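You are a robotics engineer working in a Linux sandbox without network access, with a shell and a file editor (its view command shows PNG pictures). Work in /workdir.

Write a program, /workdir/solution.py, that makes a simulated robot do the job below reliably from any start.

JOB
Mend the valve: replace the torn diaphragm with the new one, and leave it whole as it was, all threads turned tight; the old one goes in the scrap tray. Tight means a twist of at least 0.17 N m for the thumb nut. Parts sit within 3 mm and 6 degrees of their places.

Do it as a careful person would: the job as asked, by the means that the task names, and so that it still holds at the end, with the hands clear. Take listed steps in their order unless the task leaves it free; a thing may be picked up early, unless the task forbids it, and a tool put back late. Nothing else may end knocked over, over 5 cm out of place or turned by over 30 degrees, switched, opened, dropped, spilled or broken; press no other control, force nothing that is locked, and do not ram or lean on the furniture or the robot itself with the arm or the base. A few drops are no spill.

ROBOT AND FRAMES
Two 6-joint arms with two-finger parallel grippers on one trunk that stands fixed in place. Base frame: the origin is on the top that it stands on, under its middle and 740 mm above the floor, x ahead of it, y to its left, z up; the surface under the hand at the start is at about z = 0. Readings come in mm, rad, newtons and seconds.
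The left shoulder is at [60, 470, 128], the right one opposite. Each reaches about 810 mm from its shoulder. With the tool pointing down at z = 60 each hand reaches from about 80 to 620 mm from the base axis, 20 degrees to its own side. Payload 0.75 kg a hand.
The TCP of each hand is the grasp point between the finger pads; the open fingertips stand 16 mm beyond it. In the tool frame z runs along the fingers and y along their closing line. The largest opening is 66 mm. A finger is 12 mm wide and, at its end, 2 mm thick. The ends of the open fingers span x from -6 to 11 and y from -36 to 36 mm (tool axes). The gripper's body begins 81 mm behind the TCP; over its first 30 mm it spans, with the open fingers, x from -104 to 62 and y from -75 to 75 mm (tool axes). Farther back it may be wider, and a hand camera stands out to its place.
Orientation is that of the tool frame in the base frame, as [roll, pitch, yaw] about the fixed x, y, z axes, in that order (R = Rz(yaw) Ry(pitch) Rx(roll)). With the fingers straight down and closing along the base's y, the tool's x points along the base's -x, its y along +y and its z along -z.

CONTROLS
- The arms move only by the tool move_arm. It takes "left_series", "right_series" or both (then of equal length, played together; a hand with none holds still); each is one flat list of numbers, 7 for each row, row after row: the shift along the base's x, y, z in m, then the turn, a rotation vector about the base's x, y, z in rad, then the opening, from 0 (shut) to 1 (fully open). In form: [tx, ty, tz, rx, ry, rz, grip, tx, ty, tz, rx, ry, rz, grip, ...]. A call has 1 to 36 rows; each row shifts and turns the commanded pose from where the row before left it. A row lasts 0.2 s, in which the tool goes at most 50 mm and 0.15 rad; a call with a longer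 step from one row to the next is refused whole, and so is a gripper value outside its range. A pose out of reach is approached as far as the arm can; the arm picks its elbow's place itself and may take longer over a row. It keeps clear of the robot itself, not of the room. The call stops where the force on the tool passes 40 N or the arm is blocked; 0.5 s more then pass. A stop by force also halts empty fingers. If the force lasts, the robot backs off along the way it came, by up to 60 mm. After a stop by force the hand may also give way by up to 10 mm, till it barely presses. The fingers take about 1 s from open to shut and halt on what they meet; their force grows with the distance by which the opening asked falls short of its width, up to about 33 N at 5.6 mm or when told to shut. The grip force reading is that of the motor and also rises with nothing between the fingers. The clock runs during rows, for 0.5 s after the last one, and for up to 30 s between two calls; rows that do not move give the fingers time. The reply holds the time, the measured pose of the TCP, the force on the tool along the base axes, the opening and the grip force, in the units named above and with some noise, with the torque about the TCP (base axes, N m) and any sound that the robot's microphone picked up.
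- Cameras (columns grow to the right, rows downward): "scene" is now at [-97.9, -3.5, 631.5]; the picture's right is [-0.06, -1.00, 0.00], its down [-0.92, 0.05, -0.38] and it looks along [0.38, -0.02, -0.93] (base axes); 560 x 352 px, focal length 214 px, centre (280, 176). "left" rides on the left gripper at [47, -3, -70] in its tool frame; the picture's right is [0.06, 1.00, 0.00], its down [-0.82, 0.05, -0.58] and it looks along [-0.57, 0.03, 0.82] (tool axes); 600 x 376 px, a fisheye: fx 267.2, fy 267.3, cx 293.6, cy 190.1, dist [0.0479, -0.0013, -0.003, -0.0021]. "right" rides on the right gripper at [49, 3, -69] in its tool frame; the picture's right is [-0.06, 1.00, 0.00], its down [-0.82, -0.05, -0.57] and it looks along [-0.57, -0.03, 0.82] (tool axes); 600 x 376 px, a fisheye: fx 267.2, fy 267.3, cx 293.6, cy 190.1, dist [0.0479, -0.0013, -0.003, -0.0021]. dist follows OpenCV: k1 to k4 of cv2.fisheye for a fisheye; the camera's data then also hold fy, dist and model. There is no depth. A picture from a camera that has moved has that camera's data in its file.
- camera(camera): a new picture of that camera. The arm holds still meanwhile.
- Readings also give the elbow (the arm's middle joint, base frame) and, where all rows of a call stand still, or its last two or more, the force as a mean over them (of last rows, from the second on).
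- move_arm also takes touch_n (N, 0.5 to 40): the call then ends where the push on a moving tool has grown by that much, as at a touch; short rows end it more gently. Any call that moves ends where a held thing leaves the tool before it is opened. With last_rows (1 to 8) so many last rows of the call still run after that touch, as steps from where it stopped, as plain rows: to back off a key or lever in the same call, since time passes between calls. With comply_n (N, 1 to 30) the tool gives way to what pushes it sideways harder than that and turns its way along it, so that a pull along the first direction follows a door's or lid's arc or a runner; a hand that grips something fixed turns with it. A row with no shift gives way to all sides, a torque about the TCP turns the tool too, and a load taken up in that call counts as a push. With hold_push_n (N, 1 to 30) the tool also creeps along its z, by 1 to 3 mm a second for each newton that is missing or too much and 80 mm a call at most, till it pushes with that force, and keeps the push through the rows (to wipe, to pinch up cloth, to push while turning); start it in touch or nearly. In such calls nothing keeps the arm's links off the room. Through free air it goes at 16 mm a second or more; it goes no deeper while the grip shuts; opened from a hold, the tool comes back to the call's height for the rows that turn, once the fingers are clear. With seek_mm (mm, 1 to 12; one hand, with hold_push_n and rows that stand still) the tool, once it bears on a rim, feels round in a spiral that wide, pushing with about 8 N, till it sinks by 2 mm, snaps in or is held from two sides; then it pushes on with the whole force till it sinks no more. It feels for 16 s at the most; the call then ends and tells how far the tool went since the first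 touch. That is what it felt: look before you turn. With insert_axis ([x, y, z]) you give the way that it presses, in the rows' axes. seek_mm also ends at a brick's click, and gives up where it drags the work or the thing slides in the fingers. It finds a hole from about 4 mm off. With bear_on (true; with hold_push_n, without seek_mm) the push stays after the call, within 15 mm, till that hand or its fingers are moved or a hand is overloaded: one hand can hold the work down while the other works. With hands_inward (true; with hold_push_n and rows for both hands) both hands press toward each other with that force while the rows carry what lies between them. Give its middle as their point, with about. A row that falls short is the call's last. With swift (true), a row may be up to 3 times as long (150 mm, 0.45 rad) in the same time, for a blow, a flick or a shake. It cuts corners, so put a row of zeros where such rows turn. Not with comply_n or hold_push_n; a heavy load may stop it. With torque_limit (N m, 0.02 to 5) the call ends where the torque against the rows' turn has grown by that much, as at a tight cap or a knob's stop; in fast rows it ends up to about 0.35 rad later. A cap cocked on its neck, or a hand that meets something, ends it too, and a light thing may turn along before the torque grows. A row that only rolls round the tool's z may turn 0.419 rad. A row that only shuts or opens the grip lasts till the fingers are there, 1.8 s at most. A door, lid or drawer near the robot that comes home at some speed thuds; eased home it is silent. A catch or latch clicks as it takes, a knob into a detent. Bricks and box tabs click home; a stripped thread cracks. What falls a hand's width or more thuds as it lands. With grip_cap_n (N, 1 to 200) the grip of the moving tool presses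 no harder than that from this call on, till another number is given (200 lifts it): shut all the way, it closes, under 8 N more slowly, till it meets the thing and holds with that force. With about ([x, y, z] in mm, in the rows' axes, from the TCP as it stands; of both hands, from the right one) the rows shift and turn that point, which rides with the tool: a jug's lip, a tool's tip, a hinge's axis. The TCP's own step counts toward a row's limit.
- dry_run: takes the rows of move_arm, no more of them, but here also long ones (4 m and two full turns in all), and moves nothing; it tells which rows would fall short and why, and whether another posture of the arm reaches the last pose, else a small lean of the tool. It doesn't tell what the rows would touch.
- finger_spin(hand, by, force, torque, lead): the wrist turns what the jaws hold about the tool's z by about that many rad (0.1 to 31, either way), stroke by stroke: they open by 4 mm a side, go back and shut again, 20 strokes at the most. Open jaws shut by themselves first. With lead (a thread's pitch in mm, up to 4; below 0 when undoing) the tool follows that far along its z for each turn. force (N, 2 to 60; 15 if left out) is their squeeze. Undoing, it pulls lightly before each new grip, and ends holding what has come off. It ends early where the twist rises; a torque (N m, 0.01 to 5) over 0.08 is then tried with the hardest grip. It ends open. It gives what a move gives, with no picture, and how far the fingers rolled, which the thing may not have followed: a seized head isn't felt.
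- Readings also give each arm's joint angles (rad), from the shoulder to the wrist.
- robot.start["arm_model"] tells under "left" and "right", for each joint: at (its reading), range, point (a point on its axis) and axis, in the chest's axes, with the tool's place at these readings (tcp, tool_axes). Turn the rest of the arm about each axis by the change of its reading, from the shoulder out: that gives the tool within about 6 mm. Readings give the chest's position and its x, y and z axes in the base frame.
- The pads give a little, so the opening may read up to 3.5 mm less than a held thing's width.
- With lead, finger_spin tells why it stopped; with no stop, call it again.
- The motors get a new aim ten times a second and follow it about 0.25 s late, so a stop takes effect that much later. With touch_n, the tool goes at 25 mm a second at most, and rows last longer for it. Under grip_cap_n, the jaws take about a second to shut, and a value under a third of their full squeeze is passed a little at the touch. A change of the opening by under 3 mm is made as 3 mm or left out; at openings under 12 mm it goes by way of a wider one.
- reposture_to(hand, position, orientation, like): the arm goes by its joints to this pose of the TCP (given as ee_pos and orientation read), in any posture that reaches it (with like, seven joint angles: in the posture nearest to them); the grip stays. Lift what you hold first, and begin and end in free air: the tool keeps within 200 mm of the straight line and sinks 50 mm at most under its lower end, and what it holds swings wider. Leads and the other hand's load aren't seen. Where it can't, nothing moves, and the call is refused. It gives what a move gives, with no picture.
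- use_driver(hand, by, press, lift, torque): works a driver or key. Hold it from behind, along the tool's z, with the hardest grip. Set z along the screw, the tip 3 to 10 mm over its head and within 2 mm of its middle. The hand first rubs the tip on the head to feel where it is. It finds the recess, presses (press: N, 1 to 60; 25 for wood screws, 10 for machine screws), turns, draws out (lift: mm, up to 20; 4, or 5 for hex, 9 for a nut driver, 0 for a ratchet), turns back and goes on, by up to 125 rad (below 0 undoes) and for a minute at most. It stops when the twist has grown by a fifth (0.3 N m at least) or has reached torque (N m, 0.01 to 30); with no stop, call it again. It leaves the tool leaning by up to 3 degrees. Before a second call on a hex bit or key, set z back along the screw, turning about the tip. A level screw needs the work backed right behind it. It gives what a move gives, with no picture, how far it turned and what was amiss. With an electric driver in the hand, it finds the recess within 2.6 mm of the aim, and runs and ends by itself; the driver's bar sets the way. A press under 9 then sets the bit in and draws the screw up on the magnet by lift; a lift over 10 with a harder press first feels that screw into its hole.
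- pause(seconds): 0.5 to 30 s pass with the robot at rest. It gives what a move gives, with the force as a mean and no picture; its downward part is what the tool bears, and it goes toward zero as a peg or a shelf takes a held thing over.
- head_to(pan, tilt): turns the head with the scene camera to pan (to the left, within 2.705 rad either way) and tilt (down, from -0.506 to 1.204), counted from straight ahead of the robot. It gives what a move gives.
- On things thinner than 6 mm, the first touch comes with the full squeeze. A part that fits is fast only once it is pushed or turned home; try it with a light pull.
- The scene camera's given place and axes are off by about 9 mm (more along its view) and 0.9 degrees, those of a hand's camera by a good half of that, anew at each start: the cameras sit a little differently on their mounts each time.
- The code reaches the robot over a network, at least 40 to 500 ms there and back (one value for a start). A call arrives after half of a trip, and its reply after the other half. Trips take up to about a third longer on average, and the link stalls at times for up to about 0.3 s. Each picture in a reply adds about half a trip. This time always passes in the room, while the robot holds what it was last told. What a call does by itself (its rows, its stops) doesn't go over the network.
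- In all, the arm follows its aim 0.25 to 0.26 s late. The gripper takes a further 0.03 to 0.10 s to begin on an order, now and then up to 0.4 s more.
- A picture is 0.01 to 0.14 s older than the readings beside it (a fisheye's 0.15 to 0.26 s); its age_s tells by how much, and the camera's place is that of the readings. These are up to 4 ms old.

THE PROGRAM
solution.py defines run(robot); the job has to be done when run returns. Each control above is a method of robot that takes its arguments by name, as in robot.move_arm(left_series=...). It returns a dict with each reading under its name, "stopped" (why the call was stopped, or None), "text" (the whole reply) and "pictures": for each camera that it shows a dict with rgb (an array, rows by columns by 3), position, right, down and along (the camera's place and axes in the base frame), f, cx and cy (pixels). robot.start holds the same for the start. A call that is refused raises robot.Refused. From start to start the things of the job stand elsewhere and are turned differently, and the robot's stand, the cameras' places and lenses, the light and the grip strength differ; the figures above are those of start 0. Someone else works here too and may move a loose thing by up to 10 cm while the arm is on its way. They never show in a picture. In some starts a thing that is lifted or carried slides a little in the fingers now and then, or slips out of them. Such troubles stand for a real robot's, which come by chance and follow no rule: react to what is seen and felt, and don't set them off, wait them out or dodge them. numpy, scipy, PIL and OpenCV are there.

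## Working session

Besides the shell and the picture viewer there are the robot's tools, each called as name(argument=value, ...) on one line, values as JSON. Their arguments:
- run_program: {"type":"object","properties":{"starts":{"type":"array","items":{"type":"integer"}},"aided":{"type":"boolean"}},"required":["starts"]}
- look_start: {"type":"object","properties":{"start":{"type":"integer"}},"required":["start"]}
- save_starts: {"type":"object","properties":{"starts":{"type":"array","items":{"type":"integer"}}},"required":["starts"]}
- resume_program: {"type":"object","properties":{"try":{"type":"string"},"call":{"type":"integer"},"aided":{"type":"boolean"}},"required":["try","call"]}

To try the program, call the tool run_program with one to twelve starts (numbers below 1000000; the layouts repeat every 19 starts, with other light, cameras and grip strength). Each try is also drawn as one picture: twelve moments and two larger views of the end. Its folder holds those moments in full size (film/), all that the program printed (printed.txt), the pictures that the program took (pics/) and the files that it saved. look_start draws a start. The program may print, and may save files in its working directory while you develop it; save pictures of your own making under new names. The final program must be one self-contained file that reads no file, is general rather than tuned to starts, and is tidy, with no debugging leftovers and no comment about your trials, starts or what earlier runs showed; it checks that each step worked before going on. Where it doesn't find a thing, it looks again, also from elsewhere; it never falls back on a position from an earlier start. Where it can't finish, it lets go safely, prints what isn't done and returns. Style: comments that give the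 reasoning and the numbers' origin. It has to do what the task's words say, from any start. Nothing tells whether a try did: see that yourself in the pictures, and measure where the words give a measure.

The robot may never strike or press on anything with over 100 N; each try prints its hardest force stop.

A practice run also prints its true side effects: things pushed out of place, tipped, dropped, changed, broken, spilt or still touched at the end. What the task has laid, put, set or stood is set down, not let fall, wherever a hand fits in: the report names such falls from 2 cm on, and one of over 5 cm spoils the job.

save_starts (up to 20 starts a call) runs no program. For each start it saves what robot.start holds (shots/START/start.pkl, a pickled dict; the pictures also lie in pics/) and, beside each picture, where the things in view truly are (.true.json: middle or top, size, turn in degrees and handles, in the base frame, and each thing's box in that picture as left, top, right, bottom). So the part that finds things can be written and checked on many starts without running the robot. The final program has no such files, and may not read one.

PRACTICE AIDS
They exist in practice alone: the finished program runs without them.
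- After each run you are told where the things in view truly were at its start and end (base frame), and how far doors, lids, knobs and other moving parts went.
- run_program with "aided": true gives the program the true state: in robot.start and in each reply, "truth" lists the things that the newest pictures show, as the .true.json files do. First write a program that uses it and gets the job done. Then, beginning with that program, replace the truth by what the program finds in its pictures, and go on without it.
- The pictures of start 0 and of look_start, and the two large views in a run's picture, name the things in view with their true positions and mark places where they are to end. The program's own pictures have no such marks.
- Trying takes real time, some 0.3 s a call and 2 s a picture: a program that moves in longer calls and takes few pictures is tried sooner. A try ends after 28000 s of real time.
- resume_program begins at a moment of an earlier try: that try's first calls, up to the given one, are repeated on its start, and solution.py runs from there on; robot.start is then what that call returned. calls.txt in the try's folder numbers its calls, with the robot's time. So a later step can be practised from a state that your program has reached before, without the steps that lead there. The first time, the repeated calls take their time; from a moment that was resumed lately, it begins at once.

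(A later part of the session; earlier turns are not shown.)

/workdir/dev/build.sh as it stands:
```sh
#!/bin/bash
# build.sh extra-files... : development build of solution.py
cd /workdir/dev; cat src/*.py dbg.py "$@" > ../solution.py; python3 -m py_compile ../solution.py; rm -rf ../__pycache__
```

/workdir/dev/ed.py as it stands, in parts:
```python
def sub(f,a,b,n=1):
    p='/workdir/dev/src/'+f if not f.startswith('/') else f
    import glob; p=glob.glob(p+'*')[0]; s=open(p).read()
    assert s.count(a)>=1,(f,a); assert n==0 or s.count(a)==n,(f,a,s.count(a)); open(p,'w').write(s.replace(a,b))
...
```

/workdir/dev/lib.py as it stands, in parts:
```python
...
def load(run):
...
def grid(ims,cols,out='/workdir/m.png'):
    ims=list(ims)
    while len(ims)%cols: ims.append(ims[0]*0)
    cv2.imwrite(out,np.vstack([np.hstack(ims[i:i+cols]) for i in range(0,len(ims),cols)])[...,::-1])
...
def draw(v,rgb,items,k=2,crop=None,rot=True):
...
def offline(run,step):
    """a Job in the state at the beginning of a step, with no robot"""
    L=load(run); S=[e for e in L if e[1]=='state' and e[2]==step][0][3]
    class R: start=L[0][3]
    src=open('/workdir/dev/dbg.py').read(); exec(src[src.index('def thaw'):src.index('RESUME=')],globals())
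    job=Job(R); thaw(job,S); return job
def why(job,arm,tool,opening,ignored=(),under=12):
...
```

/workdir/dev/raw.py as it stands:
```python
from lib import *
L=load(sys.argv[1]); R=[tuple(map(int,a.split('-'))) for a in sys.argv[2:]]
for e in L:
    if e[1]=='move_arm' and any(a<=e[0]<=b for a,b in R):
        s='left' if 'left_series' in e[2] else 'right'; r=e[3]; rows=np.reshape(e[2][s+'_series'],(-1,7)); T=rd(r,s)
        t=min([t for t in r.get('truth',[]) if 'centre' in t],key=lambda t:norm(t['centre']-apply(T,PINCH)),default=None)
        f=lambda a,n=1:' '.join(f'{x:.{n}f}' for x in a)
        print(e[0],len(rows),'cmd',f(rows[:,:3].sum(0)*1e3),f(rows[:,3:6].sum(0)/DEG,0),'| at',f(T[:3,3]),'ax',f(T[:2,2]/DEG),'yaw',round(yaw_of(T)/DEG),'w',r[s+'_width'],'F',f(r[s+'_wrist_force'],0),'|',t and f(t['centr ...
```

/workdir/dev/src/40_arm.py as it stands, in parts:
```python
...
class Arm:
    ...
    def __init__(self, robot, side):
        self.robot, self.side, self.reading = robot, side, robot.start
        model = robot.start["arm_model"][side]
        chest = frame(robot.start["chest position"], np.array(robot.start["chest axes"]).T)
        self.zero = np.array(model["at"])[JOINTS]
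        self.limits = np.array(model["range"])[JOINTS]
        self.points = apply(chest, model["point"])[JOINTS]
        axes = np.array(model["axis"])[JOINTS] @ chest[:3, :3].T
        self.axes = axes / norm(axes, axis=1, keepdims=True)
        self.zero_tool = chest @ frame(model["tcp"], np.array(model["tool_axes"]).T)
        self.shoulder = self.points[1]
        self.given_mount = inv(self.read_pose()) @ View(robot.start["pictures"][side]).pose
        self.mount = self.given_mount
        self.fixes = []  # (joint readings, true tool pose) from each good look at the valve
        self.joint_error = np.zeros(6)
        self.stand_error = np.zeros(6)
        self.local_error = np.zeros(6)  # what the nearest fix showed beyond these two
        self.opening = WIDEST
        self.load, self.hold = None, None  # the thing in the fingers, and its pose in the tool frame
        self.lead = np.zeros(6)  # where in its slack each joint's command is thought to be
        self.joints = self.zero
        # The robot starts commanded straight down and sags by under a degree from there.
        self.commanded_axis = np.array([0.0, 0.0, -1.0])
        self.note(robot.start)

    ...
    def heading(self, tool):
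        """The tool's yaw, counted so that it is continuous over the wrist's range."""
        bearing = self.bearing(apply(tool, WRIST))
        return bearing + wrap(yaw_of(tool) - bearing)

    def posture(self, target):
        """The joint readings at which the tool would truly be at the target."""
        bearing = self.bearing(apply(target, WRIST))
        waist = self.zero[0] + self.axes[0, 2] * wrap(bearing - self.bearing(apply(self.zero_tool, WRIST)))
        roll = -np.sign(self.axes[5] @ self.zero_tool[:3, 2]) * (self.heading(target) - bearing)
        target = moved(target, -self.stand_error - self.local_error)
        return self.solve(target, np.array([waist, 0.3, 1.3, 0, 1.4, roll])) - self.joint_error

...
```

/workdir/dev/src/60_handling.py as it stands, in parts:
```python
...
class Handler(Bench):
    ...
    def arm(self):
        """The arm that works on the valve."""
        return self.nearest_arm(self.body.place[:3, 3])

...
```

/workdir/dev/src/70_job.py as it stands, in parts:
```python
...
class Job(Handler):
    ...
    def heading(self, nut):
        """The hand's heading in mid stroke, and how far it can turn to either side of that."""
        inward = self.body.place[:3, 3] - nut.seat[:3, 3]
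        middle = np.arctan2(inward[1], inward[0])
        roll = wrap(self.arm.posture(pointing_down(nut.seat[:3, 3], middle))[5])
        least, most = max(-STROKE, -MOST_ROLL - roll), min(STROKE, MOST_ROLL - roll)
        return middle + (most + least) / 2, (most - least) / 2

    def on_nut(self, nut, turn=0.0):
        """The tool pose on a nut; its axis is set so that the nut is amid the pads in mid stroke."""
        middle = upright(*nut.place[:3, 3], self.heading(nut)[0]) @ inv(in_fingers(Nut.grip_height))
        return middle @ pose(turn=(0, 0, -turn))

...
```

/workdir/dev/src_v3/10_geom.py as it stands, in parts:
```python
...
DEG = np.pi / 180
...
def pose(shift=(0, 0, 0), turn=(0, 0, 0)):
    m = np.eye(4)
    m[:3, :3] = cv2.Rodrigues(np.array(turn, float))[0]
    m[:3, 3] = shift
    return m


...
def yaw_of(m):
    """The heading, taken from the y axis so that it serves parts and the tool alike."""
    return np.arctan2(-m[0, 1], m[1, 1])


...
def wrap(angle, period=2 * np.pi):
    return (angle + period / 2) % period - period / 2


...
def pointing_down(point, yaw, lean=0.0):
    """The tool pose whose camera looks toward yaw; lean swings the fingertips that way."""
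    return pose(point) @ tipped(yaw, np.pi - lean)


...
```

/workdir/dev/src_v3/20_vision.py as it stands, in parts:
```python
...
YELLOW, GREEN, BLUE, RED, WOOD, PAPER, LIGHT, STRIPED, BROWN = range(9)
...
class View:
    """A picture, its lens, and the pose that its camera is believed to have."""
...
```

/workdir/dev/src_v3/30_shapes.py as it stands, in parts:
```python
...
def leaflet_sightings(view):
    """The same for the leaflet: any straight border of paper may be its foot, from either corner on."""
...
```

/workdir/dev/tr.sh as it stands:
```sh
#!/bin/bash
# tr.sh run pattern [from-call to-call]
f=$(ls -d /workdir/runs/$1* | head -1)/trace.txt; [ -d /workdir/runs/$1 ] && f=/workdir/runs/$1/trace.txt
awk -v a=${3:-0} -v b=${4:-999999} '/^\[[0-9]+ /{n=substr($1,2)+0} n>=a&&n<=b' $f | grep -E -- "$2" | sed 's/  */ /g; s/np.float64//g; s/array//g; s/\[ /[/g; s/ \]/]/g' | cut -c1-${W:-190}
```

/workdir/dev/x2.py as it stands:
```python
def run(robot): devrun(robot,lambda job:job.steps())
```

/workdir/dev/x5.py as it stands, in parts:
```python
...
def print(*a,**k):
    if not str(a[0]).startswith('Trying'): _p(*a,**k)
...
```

```bash
cd /workdir/dev && ls ../runs | grep -E "start(3|22|41)$"; cat > t16.py <<'E'
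from lib import *
job=offline('030_start41',4); arm=job.arm; nut=job.nuts[3]
print(job.heading(nut), job.stand.place[:3,3])
for t in range(-50,51,8):
    tool=job.on_nut(nut,t*DEG)
    print(t,round(yaw_of(tool)/DEG),[w for w in why(job,arm,tool,31,[nut],60) if w[0]=='Stand'])
L=load('030_start41')
for e in L:
    if e[1]=='move_arm' and e[0] in(693,705,719): print({k:v for k,v in e[3].items() if not k.startswith('left') and k not in('truth','pictures')})
E
python3 t16.py; grep -c . ../runs/024_start3/trace.txt; grep "STEP\|TROUBLE" ../runs/024_start3/trace.txt | head -12
```

```text
004_start3
012_start3
013_start3
022_start3
030_start41
(np.float64(-0.8787400066601012), np.float64(0.6762232398455014)) [-0.76 -3.48  0.  ]
-50 -100 [('Stand', 0, 'fing2', 54), ('Stand', 1, 'hand0', 58), ('Stand', 1, 'hand2', 32), ('Stand', 1, 'fing2', 48), ('Stand', 1, 'fing3', 35), ('Stand', 2, 'hand0', 50), ('Stand', 2, 'hand1', 25), ('Stand', 2, 'hand2', 22), ('Stand', 2, 'hand3', 52), ('Stand', 2, 'fing2', 54), ('Stand', 2, 'fing3', 50)]
-42 -92 [('Stand', 0, 'fing0', 58), ('Stand', 1, 'hand0', 58), ('Stand', 1, 'hand2', 32), ('Stand', 1, 'fing2', 54), ('Stand', 1, 'fing3', 41), ('Stand', 2, 'hand1', 29), ('Stand', 2, 'hand2', 19), ('Stand', 2, 'hand3', 57), ('Stand', 2, 'fing0', 59), ('Stand', 2, 'fing2', 57), ('Stand', 2, 'fing3', 57)]
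-34 -84 [('Stand', 1, 'hand0', 58), ('Stand', 1, 'hand2', 32), ('Stand', 1, 'fing2', 57), ('Stand', 1, 'fing3', 47), ('Stand', 2, 'hand1', 34), ('Stand', 2, 'hand2', 20), ('Stand', 2, 'fing0', 56)]
-26 -76 [('Stand', 1, 'hand0', 58), ('Stand', 1, 'hand2', 32), ('Stand', 1, 'fing3', 52), ('Stand', 2, 'hand1', 36), ('Stand', 2, 'hand2', 22), ('Stand', 2, 'fing0', 52)]
-18 -68 [('Stand', 1, 'hand0', 58), ('Stand', 1, 'hand2', 32), ('Stand', 1, 'fing1', 58), ('Stand', 1, 'fing3', 56), ('Stand', 2, 'hand1', 36), ('Stand', 2, 'hand2', 22), ('Stand', 2, 'fing0', 47)]
-10 -60 [('Stand', 1, 'hand0', 58), ('Stand', 1, 'hand2', 32), ('Stand', 1, 'fing1', 54), ('Stand', 2, 'hand1', 34), ('Stand', 2, 'hand2', 20), ('Stand', 2, 'fing0', 42)]
-2 -52 [('Stand', 1, 'hand0', 58), ('Stand', 1, 'hand2', 32), ('Stand', 1, 'fing0', 58), ('Stand', 1, 'fing1', 51), ('Stand', 2, 'hand1', 31), ('Stand', 2, 'hand2', 18), ('Stand', 2, 'hand3', 58), ('Stand', 2, 'fing0', 39), ('Stand', 2, 'fing1', 59)]
6 -44 [('Stand', 1, 'hand0', 58), ('Stand', 1, 'hand2', 32), ('Stand', 1, 'fing0', 57), ('Stand', 1, 'fing1', 45), ('Stand', 2, 'hand0', 57), ('Stand', 2, 'hand1', 25), ('Stand', 2, 'hand2', 22), ('Stand', 2, 'hand3', 52), ('Stand', 2, 'fing0', 40), ('Stand', 2, 'fing1', 53)]
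14 -36 [('Stand', 0, 'fing0', 57), ('Stand', 1, 'hand0', 58), ('Stand', 1, 'hand2', 32), ('Stand', 1, 'fing0', 52), ('Stand', 1, 'fing1', 39), ('Stand', 2, 'hand0', 50), ('Stand', 2, 'hand1', 24), ('Stand', 2, 'hand2', 28), ('Stand', 2, 'hand3', 45), ('Stand', 2, 'fing0', 45), ('Stand', 2, 'fing1', 46)]
22 -28 [('Stand', 0, 'fing0', 52), ('Stand', 1, 'hand0', 58), ('Stand', 1, 'hand2', 32), ('Stand', 1, 'fing0', 46), ('Stand', 1, 'fing1', 32), ('Stand', 2, 'hand0', 42), ('Stand', 2, 'hand1', 28), ('Stand', 2, 'hand2', 35), ('Stand', 2, 'hand3', 46), ('Stand', 2, 'fing0', 44), ('Stand', 2, 'fing1', 38)]
30 -20 [('Stand', 0, 'fing0', 44), ('Stand', 1, 'hand0', 58), ('Stand', 1, 'hand2', 32), ('Stand', 1, 'fing0', 39), ('Stand', 1, 'fing1', 29), ('Stand', 2, 'hand0', 32), ('Stand', 2, 'hand1', 34), ('Stand', 2, 'hand2', 43), ('Stand', 2, 'hand3', 48), ('Stand', 2, 'fing0', 37), ('Stand', 2, 'fing1', 33)]
38 -12 [('Stand', 0, 'fing0', 42), ('Stand', 1, 'hand0', 58), ('Stand', 1, 'hand2', 39), ('Stand', 1, 'fing0', 32), ('Stand', 1, 'fing1', 26), ('Stand', 2, 'hand0', 20), ('Stand', 2, 'hand1', 41), ('Stand', 2, 'hand2', 52), ('Stand', 2, 'hand3', 51), ('Stand', 2, 'fing0', 38), ('Stand', 2, 'fing1', 35)]
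46 -4 [('Stand', 0, 'fing0', 48), ('Stand', 1, 'hand0', 58), ('Stand', 1, 'hand2', 48), ('Stand', 1, 'fing0', 38), ('Stand', 1, 'fing1', 26), ('Stand', 2, 'hand0', 17), ('Stand', 2, 'hand1', 48), ('Stand', 2, 'hand3', 55), ('Stand', 2, 'fing0', 41), ('Stand', 2, 'fing1', 39)]
{'stopped': None, 't': 878.6, 'right_ee_pos': [54.2, -106.5, 98.3], 'right_orientation': [3.096, 0.041, 1.712], 'right_wrist_force': [-2.1, 0.4, 0.3], 'right_wrist_torque': [-0.04, -0.04, -0.01], 'right_width': 31.4, 'right_grasp_force': 0.4, 'right_joint angles': [1.613, 0.124, 0.0, 1.861, -0.052, 1.194, 3.061], 'right_elbow': [55.9, -373.9, 418.1], "right joints allow a turn about the tool's z of": [0.0, -6.109], 'chest position': [0.1, 0.1, 128.1], 'chest axes': [[1.0, 0.0, 0.0], [0.0, 1.0, 0.0], [0.0, 0.0, 1.0]], 'head pan, tilt': [0.002, 1.199]}
{'stopped': None, 't': 890.0, 'right_ee_pos': [55.2, -105.5, 99.3], 'right_orientation': [3.119, 0.019, 1.696], 'right_wrist_force': [-4.1, 0.5, -0.1], 'right_wrist_torque': [-0.07, 0.07, -0.01], 'right_width': 31.4, 'right_grasp_force': 1.8, 'right_joint angles': [1.597, 0.113, 0.0, 1.871, -0.026, 1.175, 3.053], 'right_elbow': [58.0, -376.9, 418.9], "right joints allow a turn about the tool's z of": [0.0, -6.109], 'chest position': [0.1, 0.1, 128.1], 'chest axes': [[1.0, 0.0, 0.0], [0.0, 1.0, 0.0], [0.0, 0.0, 1.0]], 'head pan, tilt': [0.002, 1.199]}
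{'stopped': None, 't': 902.8, 'right_ee_pos': [81.9, -107.6, 103.4], 'right_orientation': [3.089, 0.011, 1.646], 'right_wrist_force': [4.4, -2.5, 0.8], 'right_wrist_torque': [-0.06, 0.02, -0.01], 'right_width': 30.8, 'right_grasp_force': 0.0, 'right_joint angles': [1.539, 0.096, 0.0, 1.88, -0.058, 1.171, 3.058], 'right_elbow': [63.1, -382.0, 421.0], "right joints allow a turn about the tool's z of": [0.0, -6.109], 'chest position': [0.1, 0.1, 128.1], 'chest axes': [[1.0, 0.0, 0.0], [0.0, 1.0, 0.0], [0.0, 0.0, 1.0]], 'head pan, tilt': [0.002, 1.199]}grep: ../runs/024_start3/trace.txt: No such file or directory
grep: ../runs/024_start3/trace.txt: No such file or directory
```

```bash
cd /workdir/dev && cat ed.py && cat > e1.py <<'E'
from ed import *
sub('40',"""        self.shoulder = self.points[1]
""","""        self.shoulder = self.points[1]
        self.roll_sense = -np.sign(self.axes[5] @ self.zero_tool[:3, 2])  # the arms mirror each other
""")
sub('40',"roll = -np.sign(self.axes[5] @ self.zero_tool[:3, 2]) * (self.heading(target) - bearing)","roll = self.roll_sense * (self.heading(target) - bearing)")
sub('70',"roll = wrap(self.arm.posture(pointing_down(nut.seat[:3, 3], middle))[5])","roll = self.arm.roll_sense * wrap(self.arm.posture(pointing_down(nut.seat[:3, 3], middle))[5])")
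E
python3 e1.py; cat > t16.py <<'E'
from lib import *
for run in ('030_start41','030_start10','030_start47'):
    job=offline(run,1); arm=job.arm; print(run,[a.roll_sense for a in job.arms], arm.limits[5], arm.zero[5])
    for nut in job.nuts:
        h,r=job.heading(nut); print(round(h/DEG),round(r/DEG),[round(arm.posture(job.on_nut(nut,t))[5]/DEG) for t in(-r,0,r)], [round(arm.heading(job.on_nut(nut,t))/DEG) for t in(-r,0,r)])
E
python3 t16.py; for r in 10 12 47; do W=150 ./tr.sh 030_start$r 'pull|WRUNG|SEAT' | awk '{printf "%s; ", $0} END {print ""}' | cut -c1-2600; done
```

```text
def sub(f,a,b,n=1):
    p='/workdir/dev/src/'+f if not f.startswith('/') else f
    import glob; p=glob.glob(p+'*')[0]; s=open(p).read()
    assert s.count(a)>=1,(f,a); assert n==0 or s.count(a)==n,(f,a,s.count(a)); open(p,'w').write(s.replace(a,b))
def cut(f,a,b,new):
    import glob; p=glob.glob('/workdir/dev/src/'+f+'*')[0]; s=open(p).read(); i=s.index(a); j=s.index(b,i+1) if b else len(s); open(p,'w').write(s[:i]+new+s[j:])
030_start41 [np.float64(1.0), np.float64(-1.0)] [-3.05  3.05] 0.13422
-146 33 [-103, -136, -170] [181, 214, 248]
45 44 [90, 46, 2] [1, 45, 89]
135 44 [-16, -60, -104] [91, 135, 179]
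-40 39 [170, 131, 91] [-79, -40, -1]
030_start10 [np.float64(1.0), np.float64(-1.0)] [-3.05  3.05] 0.8512
45 44 [76, 120, 164] [1, 45, 89]
-135 44 [-121, -77, -33] [-179, -135, -91]
-45 44 [-18, 26, 70] [-89, -45, -1]
152 27 [-170, -143, -117] [-234, -208, -181]
030_start47 [np.float64(1.0), np.float64(-1.0)] [-3.05  3.05] 0.85591
46 44 [76, 120, 164] [2, 46, 90]
-134 44 [-119, -75, -31] [-178, -134, -90]
-44 44 [-16, 28, 72] [-88, -44, 0]
153 27 [-170, -143, -117] [-233, -207, -180]
[97 185s] pull [1.4 -6.8 -7.6] 83.082; [98 186s] pull [1.3 -8.8 -21.] 83.996; [102 194s] pull [0.9 -6.5 -12.5] 83.325; [106 201s] pull [-0.2 -5.7 -7.7] 83.561; [107 203s] pull [2.5 -9.1 -23.] 83.867; [111 210s] pull [-0.2 -5. -5.4] 83.812; [112 212s] pull [1.6 -10.7 -22.8] 83.913; [116 220s] pull [0.9 -6.7 -12.4] 84.04; [120 227s] pull [0. -4.8 -9.] 84.005; [121 228s] pull [1.7 -7.3 -20.] 84.41; [127 238s] pull [0.5 -2.8 -4.] 86.115; [128 240s] pull [0.1 -1.6 -2.9] 88.419; [129 241s] pull [-0.2 -0.9 -1.9] 90.537; [206 380s] pull [9.1 -6.9 -20.1] 85.077; [210 388s] pull [8.6 -9.5 -20.1] 85.47; [214 396s] pull [9.7 -10.2 -17.] 85.809; [218 403s] pull [8.8 -9.8 -17.2] 86.323; [223 412s] pull [5.1 -4.8 -21.2] 86.191; [227 420s] pull [3.3 -2.7 -20.4] 84.997; [236 433s] pull [0.7 1.4 -2.9] 88.301; [237 434s] pull [-0.2 -0.6 -2.5] 93.184; [238 436s] pull [1.3 -0.9 -2.6] 97.506; [308 562s] pull [1.3 -2.9 -13.1] 82.99; [312 570s] pull [1.1 -0.9 -10.7] 83.222; [313 571s] pull [2.7 -7.8 -27.1] 83.429; [317 579s] pull [2.5 -2. -12.4] 83.481; [324 590s] pull [2.8 -10.4 -22.4] 83.717; [332 603s] pull [4.3 -8. -21.9] 83.958; [339 615s] pull [2.5 -2.3 -18.7] 84.103; [345 624s] pull [-1.2 2.6 -2.9] 85.807; [346 626s] pull [0. 0.9 -2.3] 88.509; [347 627s] pull [1. -0.8 -2.] 94.188; [468 836s] pull [6. -11.1 -17.1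] 83.325; [472 843s] pull [5.5 -11.2 -18.1] 83.22; [476 850s] pull [5.6 -10. -21.] 85.171; [480 857s] pull [6.1 -13. -23.3] 83.435; [484 864s] pull [5.2 -12. -19.4] 84.087; [488 871s] pull [5.3 -11.2 -17.1] 84.595; [494 881s] pull [6.4 -12.9 -19.] 83.903; [498 888s] pull [6.6 -13. -19.5] 84.049; [502 895s] pull [6.5 -11.6 -19.4] 84.059; [506 902s] pull [6.9 -13.1 -19.3] 84.199; [512 912s] pull [1.6 -5.8 -21.2] 86.801; [517 921s] pull [5.7 -14.2 -14.6] 84.874; [521 928s] pull [5.6 -13.7 -20.8] 84.716; [525 935s] pull [2.9 -6.6 -5.2] 87.815; [526 937s] pull [0.6 -1. -1.] 90.78; [527 938s] pull [-0.6 -0.3 -2.] 93.903; [657 1141s] SEAT [-1.51 1.81 0.68 0.92 0.32 -0.5] [-2.4 4.3 13.6] TRUE [209 151 76] yaw 143.0 tilt 0 mine [208.6 151.6 76.7]; [687 1187s] SEAT [0.09 0.11 -3.82 0.94 0.68 -0.14] [1. -0.9 2.2] TRUE [209 153 84] yaw -97.0 tilt 1 mine [208.7 150.5 79.2]; [715 1231s] SEAT [0.1 0.84 -0.22 0.67 0.37 0.22] [-2.2 3.9 8.6] TRUE [211 150 106] yaw -90.0 tilt 0 mine [210.3 150.4 105.8]; [747 1280s] SEAT [-0.07 0.11 0.47 1.77 0.72 -0.29] [-2.1 6.1 11.2] TRUE [168 108 91] yaw -56.0 tilt 0 mine [167.9 108. 92.]; [856 1485s] SEAT [-0.18 -0.08 0.62 0.92 0.78 0.14] [-0.8 1.2 10.7] TRUE [252 192 91] yaw -112.0 tilt 0 mine [252.1 191.7 92.1]; [962 1682s] SEAT [-0.37 0.06 0.
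[94 155s] pull [0.4 -5.5 -7.6] 82.861; [95 156s] pull [2.1 -7. -19.] 83.733; [99 163s] pull [1. -5.9 -12.1] 83.095; [103 169s] pull [0.9 -3.2 -10.3] 83.346; [104 170s] pull [1.9 -8.4 -20.2] 83.737; [108 177s] pull [0.2 -3.7 -14.7] 83.665; [115 187s] pull [1. -8.8 -13.] 83.85; [120 195s] pull [-0.6 -3.4 -17.1] 84.0; [124 201s] pull [-0.7 -2.1 -14.7] 83.965; [130 209s] pull [-1. 2. -2.3] 85.487; [131 210s] pull [-0.7 -0.4 -1.5] 87.796; [132 212s] pull [0.1 -1.1 -2.4] 90.5; [218 341s] pull [4.2 -1.6 -19.5] 83.162; [222 348s] pull [4.2 -1.7 -15.1] 83.363; [226 354s] pull [2.9 -0.7 -11.9] 83.606; [227 356s] pull [7.8 -6. -24.] 83.83; [233 364s] pull [4.7 -1.8 -20.1] 84.063; [237 371s] pull [2.9 -3.8 -8.4] 83.99; [238 372s] pull [6.7 -6.5 -21.3] 84.375; [244 380s] pull [2.9 -4.4 -13.] 84.101; [248 386s] pull [4.9 -3.3 -13.3] 84.001; [252 393s] pull [2.1 -0.6 -3.2] 86.089; [253 394s] pull [1.3 -1.6 -2.5] 88.324; [254 396s] pull [-0.5 -0.6 -2.1] 92.559; [322 499s] pull [1.2 -0.4 -15.3] 82.903; [326 505s] pull [2. -2.1 -14.] 83.105; [330 512s] pull [1.5 -0.8 -16.8] 83.461; [334 518s] pull [1.7 -0.8 -14.1] 83.607; [338 525s] pull [2. -1.8 -13.] 83.888; [342 531s] pull [1.3 0.2 -13.9] 84.0; [346 538s] pull [0.9 0.3 -14.6] 84.112; [350 544s] pull [1.1 -2.2 -14.7] 84.019; [358 554s] pull [0.2 -0.5 -2.1] 90.142; [359 556s] pull [0. -0.5 -1.8] 93.927; [360 557s] pull [0.3 -0.9 -2.9] 98.224; [498 755s] pull [5.9 -9.7 -19.9] 85.203; [502 761s] pull [5.7 -8.7 -20.2] 85.331; [506 767s] pull [4.6 -8.9 -21.3] 84.941; [512 775s] pull [6.6 -10.2 -18.5] 83.622; [516 781s] pull [6.9 -9. -16.1] 84.638; [520 787s] pull [4.5 -9.8 -14.8] 85.403; [524 793s] pull [5.9 -9.9 -19.] 84.372; [528 799s] pull [6.4 -9.6 -22.9] 84.489; [532 805s] pull [6.6 -10.6 -13.1] 84.999; [536 811s] pull [5.3 -10.1 -15.3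] 85.276; [540 817s] pull [2.2 -2.4 -3.3] 88.926; [541 819s] pull [0. -0.3 -2.] 90.758; [542 820s] pull [0.8 -0.8 -1.5] 94.063; [708 1070s] SEAT [-0.72 0.9 0.06 0.94 0.56 -0.16] [-1.7 0.8 14.4] TRUE [209 151 76] yaw 89.0 tilt 0 mine [209.4 150.7 76.1]; [737 1107s] SEAT [-0.21 -0.46 -2.54 0.97 0.29 -0.28] [0.6 -2. 2.9] TRUE [210 153 86] yaw -98.0 tilt 3 mine [209.1 150.8 80.5]; [770 1150s] SEAT [0.43 1.62 -0.03 0.77 0.36 -0.05] [-1.6 5.5 12.2] TRUE [211 151 106] yaw -90.0 tilt 0 mine [210.7 151.1 106.]; [803 1196s] SEAT [-0.12 0.2 0.3 1.68 1.01 -0.31] [-2.2 8.3 16.5] TRUE [168 108 91] yaw -68.0 tilt 0 mine [167.4 108.6 91.8]; [955 1434s] SEAT [-0.06 0.06 0.61 1.16 0.78 0.22] [-5.8 7.7 13.] TRUE [252 192 91] yaw -112.0 tilt 0 mine [252.7 191.3 92.1]; [1071 1613s] SEAT [0.07 -0.17 0.37 1.18 0
[100 184s] pull [-0.1 -1.8 -13.3] 83.109; [104 191s] pull [-0.6 -0.9 -5.2] 83.341; [105 193s] pull [-0.5 -3.8 -18.9] 83.387; [109 200s] pull [-1.1 -1.1 -12.] 83.593; [110 201s] pull [-2.1 -5.2 -17.8] 83.717; [114 208s] pull [-1. -2. -8.2] 83.849; [115 209s] pull [-1.5 -1.9 -17.2] 83.951; [121 218s] pull [-1.4 0.4 -1.4] 85.687; [122 219s] pull [-0.9 -0.7 -2.6] 88.015; [123 221s] pull [-0.2 -0.5 -1.5] 90.714; [204 353s] pull [4. -9.1 -18.5] 84.592; [208 361s] pull [4.6 -8.5 -14.] 84.496; [212 368s] pull [5.2 -7.3 -19.2] 84.697; [216 375s] pull [4.7 -6.2 -15.4] 83.777; [222 384s] pull [4.2 -8.5 -13.8] 85.278; [228 393s] pull [2.1 -1.3 -3.6] 86.86; [229 394s] pull [0.3 -0.2 -2.3] 91.339; [230 395s] pull [0.1 -0.6 -1.3] 94.634; [312 524s] pull [1.6 -1.5 -16.3] 83.102; [316 530s] pull [0.7 -0.6 -10.7] 83.299; [317 532s] pull [0.8 -3.7 -19.8] 84.288; [321 539s] pull [1.4 -0.6 -15.7] 83.543; [325 546s] pull [0.9 -2.4 -11.9] 83.793; [326 547s] pull [0.3 -0.4 -12.2] 86.605; [330 554s] pull [2. -0.8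 -11.3] 84.095; [331 555s] pull [0. -4.3 -22.3] 84.199; [335 562s] pull [1.5 0.3 -11.7] 84.127; [336 564s] pull [1.6 -8. -25.] 84.215; [342 572s] pull [-0.1 1.7 -2.2] 84.976; [343 573s] pull [0.5 1.1 -3.5] 87.485; [344 575s] pull [-0.2 -0.2 -1.8] 93.226; [507 816s] pull [3.5 -7.7 -15.4] 84.465; [511 822s] pull [2.4 -9.5 -19.6] 84.599; [520 835s] pull [2. -6.9 -14.9] 84.809; [527 845s] pull [1.7 -5. -20.5] 85.299; [533 854s] pull [3. -8.5 -15.7] 83.487; [539 862s] pull [2.2 -7.8 -21.2] 84.535; [545 870s] pull [2. -7. -22.9] 83.845; [549 877s] pull [2.6 -6.8 -16.3] 83.596; [554 884s] pull [4.7 -12.7 -23.2] 84.133; [560 893s] pull [2.1 -6.4 -19.9] 83.94; [564 900s] pull [3.1 -7.5 -20.4] 84.247; [568 906s] pull [2.9 -7.4 -17.9] 84.317; [573 914s] pull [1.8 -7.8 -2.6] 86.31; [574 916s] pull [2. -8.1 -5.8] 87.895; [575 917s] pull [-0.1 -0.7 -2.1] 92.766; [708 1131s] SEAT [0.18 1.13 0.2 1.18 0.69 -0.52] [0.4 2.2 11.9] TRUE [162 101 76] yaw -163.0 tilt 1 mine [160.3 100.9 76.2]; [738 1173s] SEAT [-0.1 -0.77 -2.77 0.77 0.17 0.23] [-1.1 -2. 1.9] TRUE [160 103 85] yaw -98.0 tilt 3 mine [160.5 99.8 80.2]; [769 1217s] SEAT [-0.59 0.51 0.49 0.71 0.25 0.35] [-2.3 2.8 8.4] TRUE [161 100 106] yaw -89.0 tilt 1 mine [159.6 100.1 106.5]; [797 1258s] SEAT [-0.57 -0.41 0.64 1. 0.22 -0.41] [0.8 3.2 9.6] TRUE [118 58 91] yaw -67.0 tilt 0 mine [118. 56.9 92.1]; [923 1474s] SEAT [-0.41 0.08 0.17 1.2 0.24 -0.18] [-2.1 1.9 12.1] TRUE [202 142 91] yaw -81.0 tilt 0 mine [201.1 142.5 91.7]; [1032 1658s] SEAT [-0.53 0.06 0.78 1.44 0.73 -0.03] [-1.5 3.6 12.2] TRUE [118 142 91] yaw -67.0 tilt 0 mine [117
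```

```bash
cd /workdir/dev && ./build.sh x2.py
```

```text
(no output)
```

run_program(starts=[41,60,25,33], aided=true)

```text
start 41: the program ran to its end; ended at 1892 s after 1351 calls; force stops 0; side effects: none; picture: runs/031_start41/film.png
truly, at the start (base frame, mm): new diaphragm middle [313.0, -44.0, 12.0], turned 87.0 degrees; valve bonnet middle [90.0, -150.0, 106.0], turned 90.0 degrees; thumb nut middle [132.0, -192.0, 85.0], turned 90.0 degrees; thumb nut middle [48.0, -192.0, 85.0], turned 90.0 degrees; thumb nut middle [132.0, -108.0, 85.0], turned 90.0 degrees; thumb nut middle [48.0, -108.0, 85.0], turned 90.0 degrees; scrap tray top [120.0, 180.0, 4.0], turned 90.0 degrees
truly, at the end (base frame, mm): valve bonnet middle [89.0, -150.0, 106.0], turned 90.0 degrees; thumb nut middle [132.0, -192.0, 86.0], turned 76.0 degrees; thumb nut middle [48.0, -192.0, 86.0], turned 70.0 degrees; thumb nut middle [132.0, -108.0, 86.0], turned 42.0 degrees; thumb nut middle [48.0, -108.0, 86.0], turned 32.0 degrees; torn diaphragm middle [117.0, 183.0, 16.0], turned -59.0 degrees; scrap tray top [120.0, 180.0, 4.0], turned 90.0 degrees
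ALL DONE

start 60: the program ran to its end; ended at 2075 s after 1404 calls; force stops 0; side effects: none; picture: runs/031_start60/film.png
truly, at the start (base frame, mm): new diaphragm middle [313.0, -44.0, 12.0], turned 87.0 degrees; valve bonnet middle [90.0, -150.0, 106.0], turned 90.0 degrees; thumb nut middle [132.0, -192.0, 85.0], turned 90.0 degrees; thumb nut middle [48.0, -192.0, 85.0], turned 90.0 degrees; thumb nut middle [132.0, -108.0, 85.0], turned 90.0 degrees; thumb nut middle [48.0, -108.0, 85.0], turned 90.0 degrees; scrap tray top [120.0, 180.0, 4.0], turned 90.0 degrees
truly, at the end (base frame, mm): valve spring middle [90.0, -149.0, 83.0], turned 52.0 degrees; valve bonnet middle [90.0, -151.0, 106.0], turned 90.0 degrees; thumb nut middle [132.0, -192.0, 86.0], turned -20.0 degrees; thumb nut middle [48.0, -192.0, 86.0], turned 55.0 degrees; thumb nut middle [132.0, -108.0, 86.0], turned 167.0 degrees; thumb nut middle [48.0, -108.0, 86.0], turned 158.0 degrees; torn diaphragm middle [117.0, 183.0, 16.0], turned -59.0 degrees; scrap tray top [120.0, 180.0, 4.0], turned 90.0 degrees
ALL DONE

start 25: the program ran to its end; ended at 2116 s after 1504 calls; force stops 0; side effects: none; picture: runs/031_start25/film.png
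truly, at the start (base frame, mm): new diaphragm middle [114.0, 117.0, 12.0], turned -58.0 degrees; valve bonnet middle [310.0, 150.0, 106.0], turned -90.0 degrees; thumb nut middle [268.0, 192.0, 85.0], turned -90.0 degrees; thumb nut middle [352.0, 192.0, 85.0], turned -90.0 degrees; thumb nut middle [268.0, 108.0, 85.0], turned -90.0 degrees; thumb nut middle [352.0, 108.0, 85.0], turned -90.0 degrees; scrap tray top [324.0, -69.0, 4.0], turned -133.0 degrees; leaflet middle [547.0, 110.0, 133.0], turned -92.0 degrees
truly, at the end (base frame, mm): valve bonnet middle [311.0, 151.0, 106.0], turned -90.0 degrees; thumb nut middle [268.0, 192.0, 86.0], turned -80.0 degrees; thumb nut middle [352.0, 192.0, 86.0], turned -122.0 degrees; thumb nut middle [268.0, 108.0, 86.0], turned -44.0 degrees; thumb nut middle [352.0, 108.0, 86.0], turned -101.0 degrees; torn diaphragm middle [324.0, -71.0, 16.0], turned 92.0 degrees; scrap tray top [324.0, -69.0, 4.0], turned -133.0 degrees
Trying again: the thumb nut slipped out of the fingers.
ALL DONE

start 33: the program ran to its end; ended at 1975 s after 1010 calls; force stops 0; side effects: valve nut3 on the floor; valve leaflet on the floor; picture: runs/031_start33/film.png
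truly, at the start (base frame, mm): new diaphragm middle [243.0, -24.0, 12.0], turned -25.0 degrees; valve bonnet middle [160.0, 150.0, 106.0], turned -90.0 degrees; thumb nut middle [118.0, 192.0, 85.0], turned -90.0 degrees; thumb nut middle [202.0, 192.0, 85.0], turned -90.0 degrees; thumb nut middle [118.0, 108.0, 85.0], turned -90.0 degrees; thumb nut middle [202.0, 108.0, 85.0], turned -90.0 degrees; scrap tray top [130.0, -180.0, 4.0], turned -90.0 degrees; leaflet middle [363.0, 319.0, 133.0], turned -100.0 degrees
truly, at the end (base frame, mm): new diaphragm middle [243.0, -24.0, 12.0], turned -25.0 degrees; valve bonnet middle [160.0, 150.0, 106.0], turned -90.0 degrees; thumb nut middle [118.0, 192.0, 85.0], turned -90.0 degrees; thumb nut middle [44.0, 219.0, 8.0], turned 81.0 degrees; thumb nut middle [45.0, 142.0, 8.0], turned -144.0 degrees; scrap tray top [130.0, -180.0, 4.0], turned -90.0 degrees
Trying again: the thumb nut slipped out of the fingers.
Trying again: the thumb nut is nowhere to be seen.
Trying again: the thumb nut is nowhere to be seen.
Trying again: the thumb nut is nowhere to be seen.
Trying again: the thumb nut is nowhere to be seen.
Trying again: the thumb nut is nowhere to be seen.
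FAILED in step 3 Trouble('the thumb nut is nowhere to be seen')
```

View /workdir/runs/031_start33/film.png

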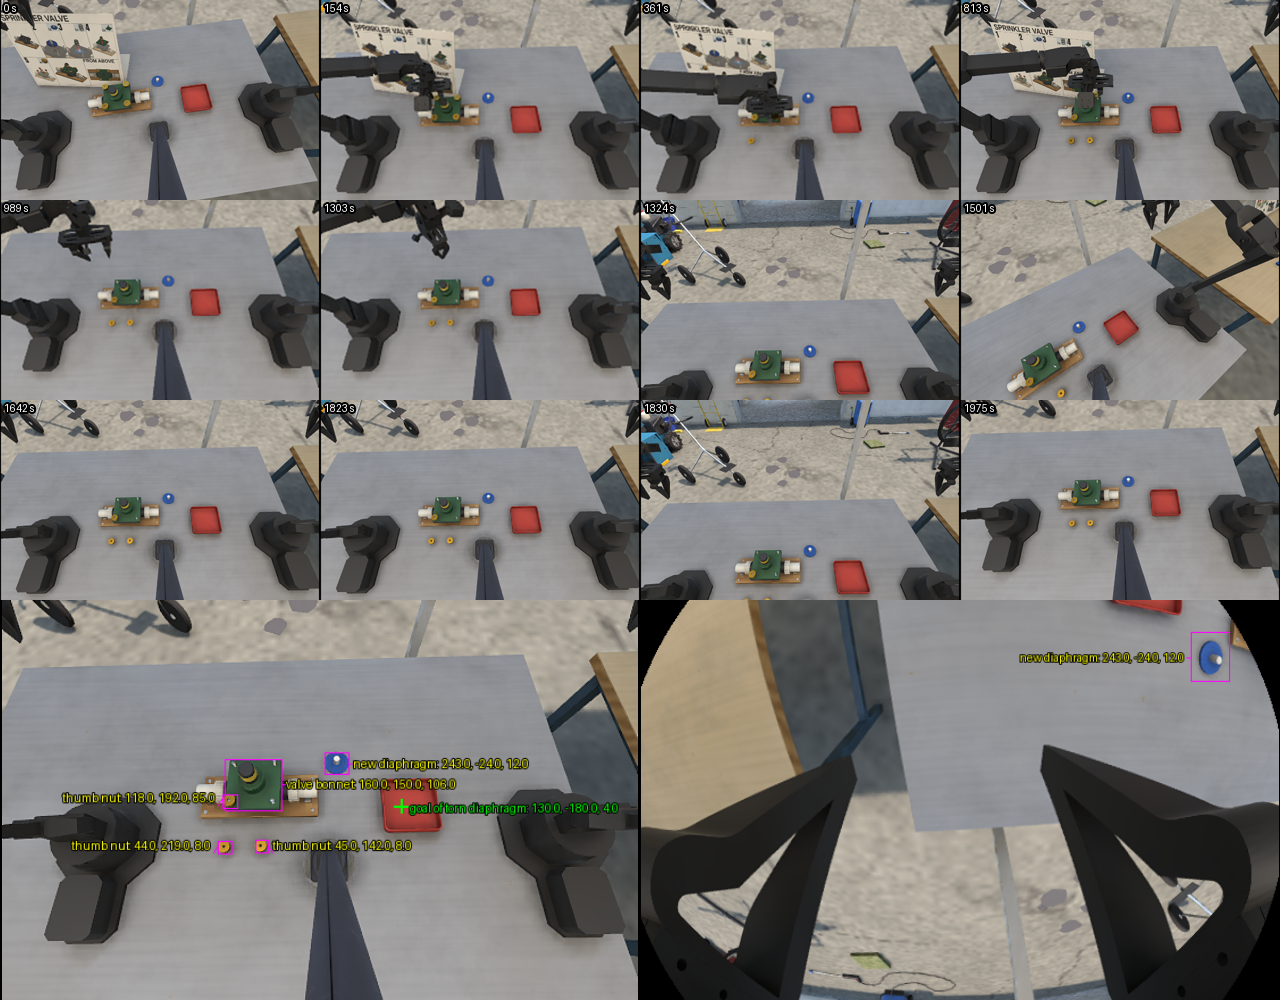

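```bash
cd /workdir/dev && W=170 ./tr.sh 031_start33 'STEP|TROUBLE|leaflet|valve|examine|reply' | head -50; W=170 ./tr.sh 031_start33 '.' 0 30
```

```text
[8 10s] valve [154.85 134.83 0.] 0.838 -0.233
[10 17s] leaflet [435.46 405.13 -2.76]
[42 78s] === STEP 1 take off nut 1 cpu 7.372
[143 266s] === STEP 2 take off nut 2 cpu 8.885
[264 485s] === STEP 3 take off nut 3 cpu 10.395
[456 818s] reply move_arm {'stopped': 'stopped in row 5 (left hand): the held thing left the tool; the commanded pose is now the measured one', 'heard': 'thud'}
[456 818s] TROUBLE the thumb nut slipped out of the fingers
[471 847s] reply move_arm {'heard': 'thud, thud, thud, thud'}
[472 848s] reply move_arm {'heard': 'thud'}
[479 861s] examine thumb nut [433. 108. 0.] [(0, (0.0)), (47, (0.0))]
[500 905s] examine thumb nut [139. 145. 104.] [(121, (-0.01)), (36, (-0.04))]
[511 937s] reply move_arm {'heard': 'thud'}
[520 953s] examine thumb nut [539. 316. 0.] [(47, (0.03)), (90, (0.0))]
[545 1020s] examine thumb nut [506. 288. 0.] [(0, (0.0)), (47, (0.0))]
[563 1067s] examine thumb nut [532. 115. 0.] [(0, (0.0)), (47, (0.0))]
[585 1125s] examine thumb nut [565. 174. 0.] [(125, (0.18)), (47, (0.09))]
[585 1125s] TROUBLE the thumb nut is nowhere to be seen
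[618 1190s] examine thumb nut [139. 145. 104.] [(90, (0.02)), (33, (-0.04))]
[661 1275s] TROUBLE the thumb nut is nowhere to be seen
[698 1340s] examine thumb nut [139. 145. 104.] [(47, (0.08)), (90, (0.04))]
[718 1384s] examine thumb nut [114. 217. 11.] [(90, (0.2)), (117, (0.16))]
[752 1456s] TROUBLE the thumb nut is nowhere to be seen
[788 1520s] examine thumb nut [139. 145. 104.] [(47, (0.07)), (82, (-0.07))]
[829 1604s] TROUBLE the thumb nut is nowhere to be seen
[864 1667s] examine thumb nut [139. 145. 104.] [(47, (0.07)), (85, (-0.04))]
[885 1711s] examine thumb nut [115. 217. 11.] [(90, (0.17)), (47, (0.15))]
[917 1782s] TROUBLE the thumb nut is nowhere to be seen
[953 1848s] examine thumb nut [140. 146. 104.] [(47, (0.01)), (73, (-0.05))]
[973 1892s] examine thumb nut [115. 217. 11.] [(90, (0.16)), (47, (0.13))]
 TRACE('=== STEP',k,S[k-1][0],'cpu',time.process_time()); job.persist(*S[k-1][1:])
[1 1s] travel left [279.8 470.1 330.] -0.0 heights [341, 341, 330]
[4 6s] travel right [279.8 -469.9 330.] -0.0 heights [338, 338, 330]
[8 10s] valve [154.85 134.83 0.] 0.838 -0.233
[10 17s] spot new diaphragm [243.89 -39.44 -1.77]
[10 17s] spot scrap tray [131.9 -199.38 -0.13]
[10 17s] leaflet [435.46 405.13 -2.76]
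[10 17s] travel right [279.8 -469.9 200.] 70.0 heights [330, 330, 200]
[17 30s] mount right [-0.63 1.7 -0.52 0.12 -0.11 -0.23] 1.0
[17 30s] travel right [99.88 49.76 200.] 26.068 heights [200, 200, 200]
[19 35s] aim right [-3.6 -16.45 0.21 -0.12 -0.18 2.07] 0.888 226
[19 35s] travel right [138.47 29.26 200.] 81.068 heights [200, 200, 200]
[21 38s] aim right [0.11 0.26 0.65 -0.18 0.12 0.13] 0.846 369
[21 38s] travel right [178.22 22.34 200.] 136.068 heights [200, 200, 200]
[23 42s] aim right [0.88 0.03 -0.44 -0.06 0.16 0.16] 0.855 269
[23 42s] calibrated [0.71 0.09 -0.09 -0.12 0.25 -1.52] [2.74 -16.27 0.84] [0.56 -0.03 -0.08 -0.11 0.14 0.15]
[23 42s] travel right [279.8 -469.9 330.] -0.0 heights [330, 330, 330]
[26 51s] travel left [279.8 470.1 200.] -70.0 heights [330, 330, 200]
```

```bash
cd /workdir/dev && W=190 ./tr.sh 031_start33 '.' 445 480; python3 raw.py 031_start33 450-458 | cut -c1-170; cat > t16.py <<'E'
from lib import *
L=load('031_start33'); ims=[]
for e in L:
    if e[1]=='camera' and e[2]['camera']=='scene' and e[0]<12:
        d=e[3]['pictures']['scene']; v=View(d); F=leaflet_sightings(v)
        print([( (p@pose((96.5,0,0)))[:3,3].round(),round(yaw_of(p)/DEG),round(s,2)) for p,s in F[:5]])
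        ims=[draw(v,d['rgb'],[(Leaflet,F[0][0])],2,rot=False),cv2.resize(np.repeat((v.classes[PAPER]*255).astype(np.uint8)[...,None],3,2),None,fx=2,fy=2)]
grid(ims,1)
for e in L:
    if e[1] in('camera','move_arm') and 455<e[0]<520:
        T=[(t['name'][:5],t['centre'],t.get('tilt')) for t in e[3].get('truth',[]) if (t['name']=='thumb nut' and t['centre'][0]>130) or t['name']=='leaflet']
        if e[1]=='camera' or e[0]<460: print(e[0],T)
E
python3 t16.py
```

```text
[445 801s] pull [4.8 -10.1 -18.] 84.298
[448 806s] stroke 84.0 54.89 [2.05 0.83 22.09] 23.0 [2.5 -5. 0.8] 0.008 TRUE [202 108 92] yaw -61.0 tilt 0 mi
[449 808s] pull [1. -2.4 -2.6] 87.793
[450 809s] pull [0.4 -0.4 -2.3] 90.685
[451 811s] pull [0. -0.1 -2.7] 95.687
[453 812s] aim left [0.04 -0.02 0.05 -0.08 -0.12 0.24] 0.769 91
[453 812s] hold thumb nut [0.27 -0.04 0.14 -0.07 -0.9 -0.] 0.978 [2.33 -0.04 22.24] TRUE [201 109 112] yaw -67.0 tilt 1 mine [201.2 109.9 111.8]
[454 812s] travel left [39.33 277.36 42.25] -105.216 heights [137, 137, 137, 137, 42]
[456 818s] reply move_arm {'stopped': 'stopped in row 5 (left hand): the held thing left the tool; the commanded pose is now the measured one', 'heard': 'thud'}
[456 818s] TROUBLE the thumb nut slipped out of the fingers
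[458 822s] travel left [315.6 145.89 200.] -113.105 heights [200, 200, 200]
[462 827s] aim left [0.9 -0.35 0.05 0.23 0.38 -0.17] 0.789 137
[462 827s] travel left [264.03 141.93 200.] -58.105 heights [231, 231, 200]
[467 835s] aim left [0.35 0.53 0.67 -0.06 0.21 0.12] 0.809 110
[467 835s] travel left [237.7 97.42 200.] -3.105 heights [201, 201, 200]
[469 838s] aim left [-0.53 -0.32 -0.48 -0.47 -0.26 -0.01] 0.886 88
[469 838s] travel left [462.52 116.15 68.83] -164.14 heights [201, 201, 69]
[471 847s] reply move_arm {'heard': 'thud, thud, thud, thud'}
[472 848s] reply move_arm {'heard': 'thud'}
[473 848s] travel left [404.06 99.16 68.83] 15.86 heights [89, 89, 69]
[477 858s] travel left [426.03 78.1 68.83] 75.86 heights [74, 74, 69]
[479 861s] examine thumb nut [433. 108. 0.] [(0, (0.0)), (47, (0.0))]
[479 861s] travel left [279.8 470.1 330.] -0.0 heights [330, 330, 330]
450 3 cmd 0.0 0.0 4.0 0 0 0 | at 199.0 109.9 111.5 ax 0.0 0.2 yaw 177 w 22.2 F 0 -0 -2 | 201 110 98 -67 1
451 3 cmd 0.0 0.0 4.0 0 0 0 | at 199.2 109.7 116.5 ax 0.0 0.3 yaw 177 w 22.2 F 0 -0 -3 | 201 110 103 -67 1
452 4 cmd 0.0 0.0 9.0 0 0 0 | at 199.3 109.3 125.1 ax -0.1 0.3 yaw 177 w 22.2 F 1 -0 -3 | 201 109 112 -67 1
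455 2 cmd 0.4 -0.9 12.4 -0 -0 0 | at 199.9 107.4 136.5 ax 0.0 0.3 yaw 177 w 22.2 F 0 -1 -2 | 202 108 123 -67 1
456 5 cmd 98.3 1.7 -7.6 1 1 0 | at 296.4 107.4 140.1 ax -0.3 -0.1 yaw 177 w 0.0 F -1 2 -1 | 160 150 106 -90 0
457 2 cmd 0.0 0.0 0.0 0 0 0 | at 296.2 107.3 140.1 ax -0.3 -0.1 yaw 177 w 12.0 F -1 0 -0 | 160 150 106 -90 0
458 6 cmd 0.7 0.3 42.8 -0 -0 0 | at 296.9 106.4 174.1 ax -0.8 0.6 yaw 177 w 12.0 F -0 -1 -1 | None
[(array([436., 405.,  -3.]), 150, np.float64(1.0)), (array([435., 331.,  19.]), -2, np.float64(0.66)), (array([350., 292.,   8.]), -8, np.float64(0.65)), (array([469., 236.,   4.]), 96, np.float64(0.61)), (array([514., 550.,   3.]), -58, np.float64(0.56))]
[(array([435., 405.,  -3.]), 150, np.float64(0.97)), (array([350., 292.,   8.]), -8, np.float64(0.65)), (array([432., 327.,  27.]), -4, np.float64(0.64)), (array([469., 236.,   5.]), 96, np.float64(0.64)), (array([683., -42., -14.]), 3, np.float64(0.59))]
456 [('thumb', [419.0, 117.0, 11.0], 180), ('leafl', [366.0, 318.0, 133.0], 0)]
457 [('thumb', [418.0, 117.0, 11.0], 180), ('leafl', [366.0, 318.0, 133.0], 0)]
458 []
459 []
462 [('thumb', [428.0, 124.0, 11.0], 180), ('leafl', [374.0, 326.0, 133.0], 0)]
467 [('thumb', [428.0, 124.0, 11.0], 180), ('leafl', [374.0, 326.0, 133.0], 0)]
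469 [('thumb', [428.0, 124.0, 11.0], 180), ('leafl', [374.0, 326.0, 133.0], 0)]
473 [('thumb', [3699.0, -1243.0, -725.0], 89), ('leafl', [506.0, 277.0, 133.0], 0)]
477 [('thumb', [3703.0, -1166.0, -732.0], 0), ('leafl', [506.0, 278.0, 133.0], 0)]
479 [('thumb', [3703.0, -1166.0, -732.0], 0), ('leafl', [506.0, 278.0, 133.0], 0)]
484 [('thumb', [3703.0, -1166.0, -732.0], 0), ('leafl', [506.0, 278.0, 133.0], 0)]
486 [('thumb', [3703.0, -1166.0, -732.0], 0), ('leafl', [506.0, 278.0, 133.0], 0)]
488 [('thumb', [3703.0, -1166.0, -732.0], 0), ('leafl', [506.0, 278.0, 133.0], 0)]
490 [('thumb', [3703.0, -1166.0, -732.0], 0), ('leafl', [506.0, 278.0, 133.0], 0)]
492 [('thumb', [3703.0, -1166.0, -732.0], 0), ('leafl', [506.0, 278.0, 133.0], 0)]
496 [('thumb', [3703.0, -1166.0, -732.0], 0), ('leafl', [506.0, 278.0, 133.0], 0)]
498 [('thumb', [3703.0, -1166.0, -732.0], 0), ('leafl', [506.0, 278.0, 133.0], 0)]
500 [('thumb', [3703.0, -1166.0, -732.0], 0), ('leafl', [506.0, 278.0, 133.0], 0)]
505 [('thumb', [3703.0, -1166.0, -732.0], 0), ('leafl', [506.0, 278.0, 133.0], 0)]
507 [('thumb', [3703.0, -1166.0, -732.0], 0), ('leafl', [506.0, 278.0, 133.0], 0)]
509 [('thumb', [3703.0, -1166.0, -732.0], 0), ('leafl', [506.0, 278.0, 133.0], 0)]
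513 [('thumb', [3703.0, -1166.0, -732.0], 0)]
517 [('thumb', [3703.0, -1166.0, -732.0], 0)]
```

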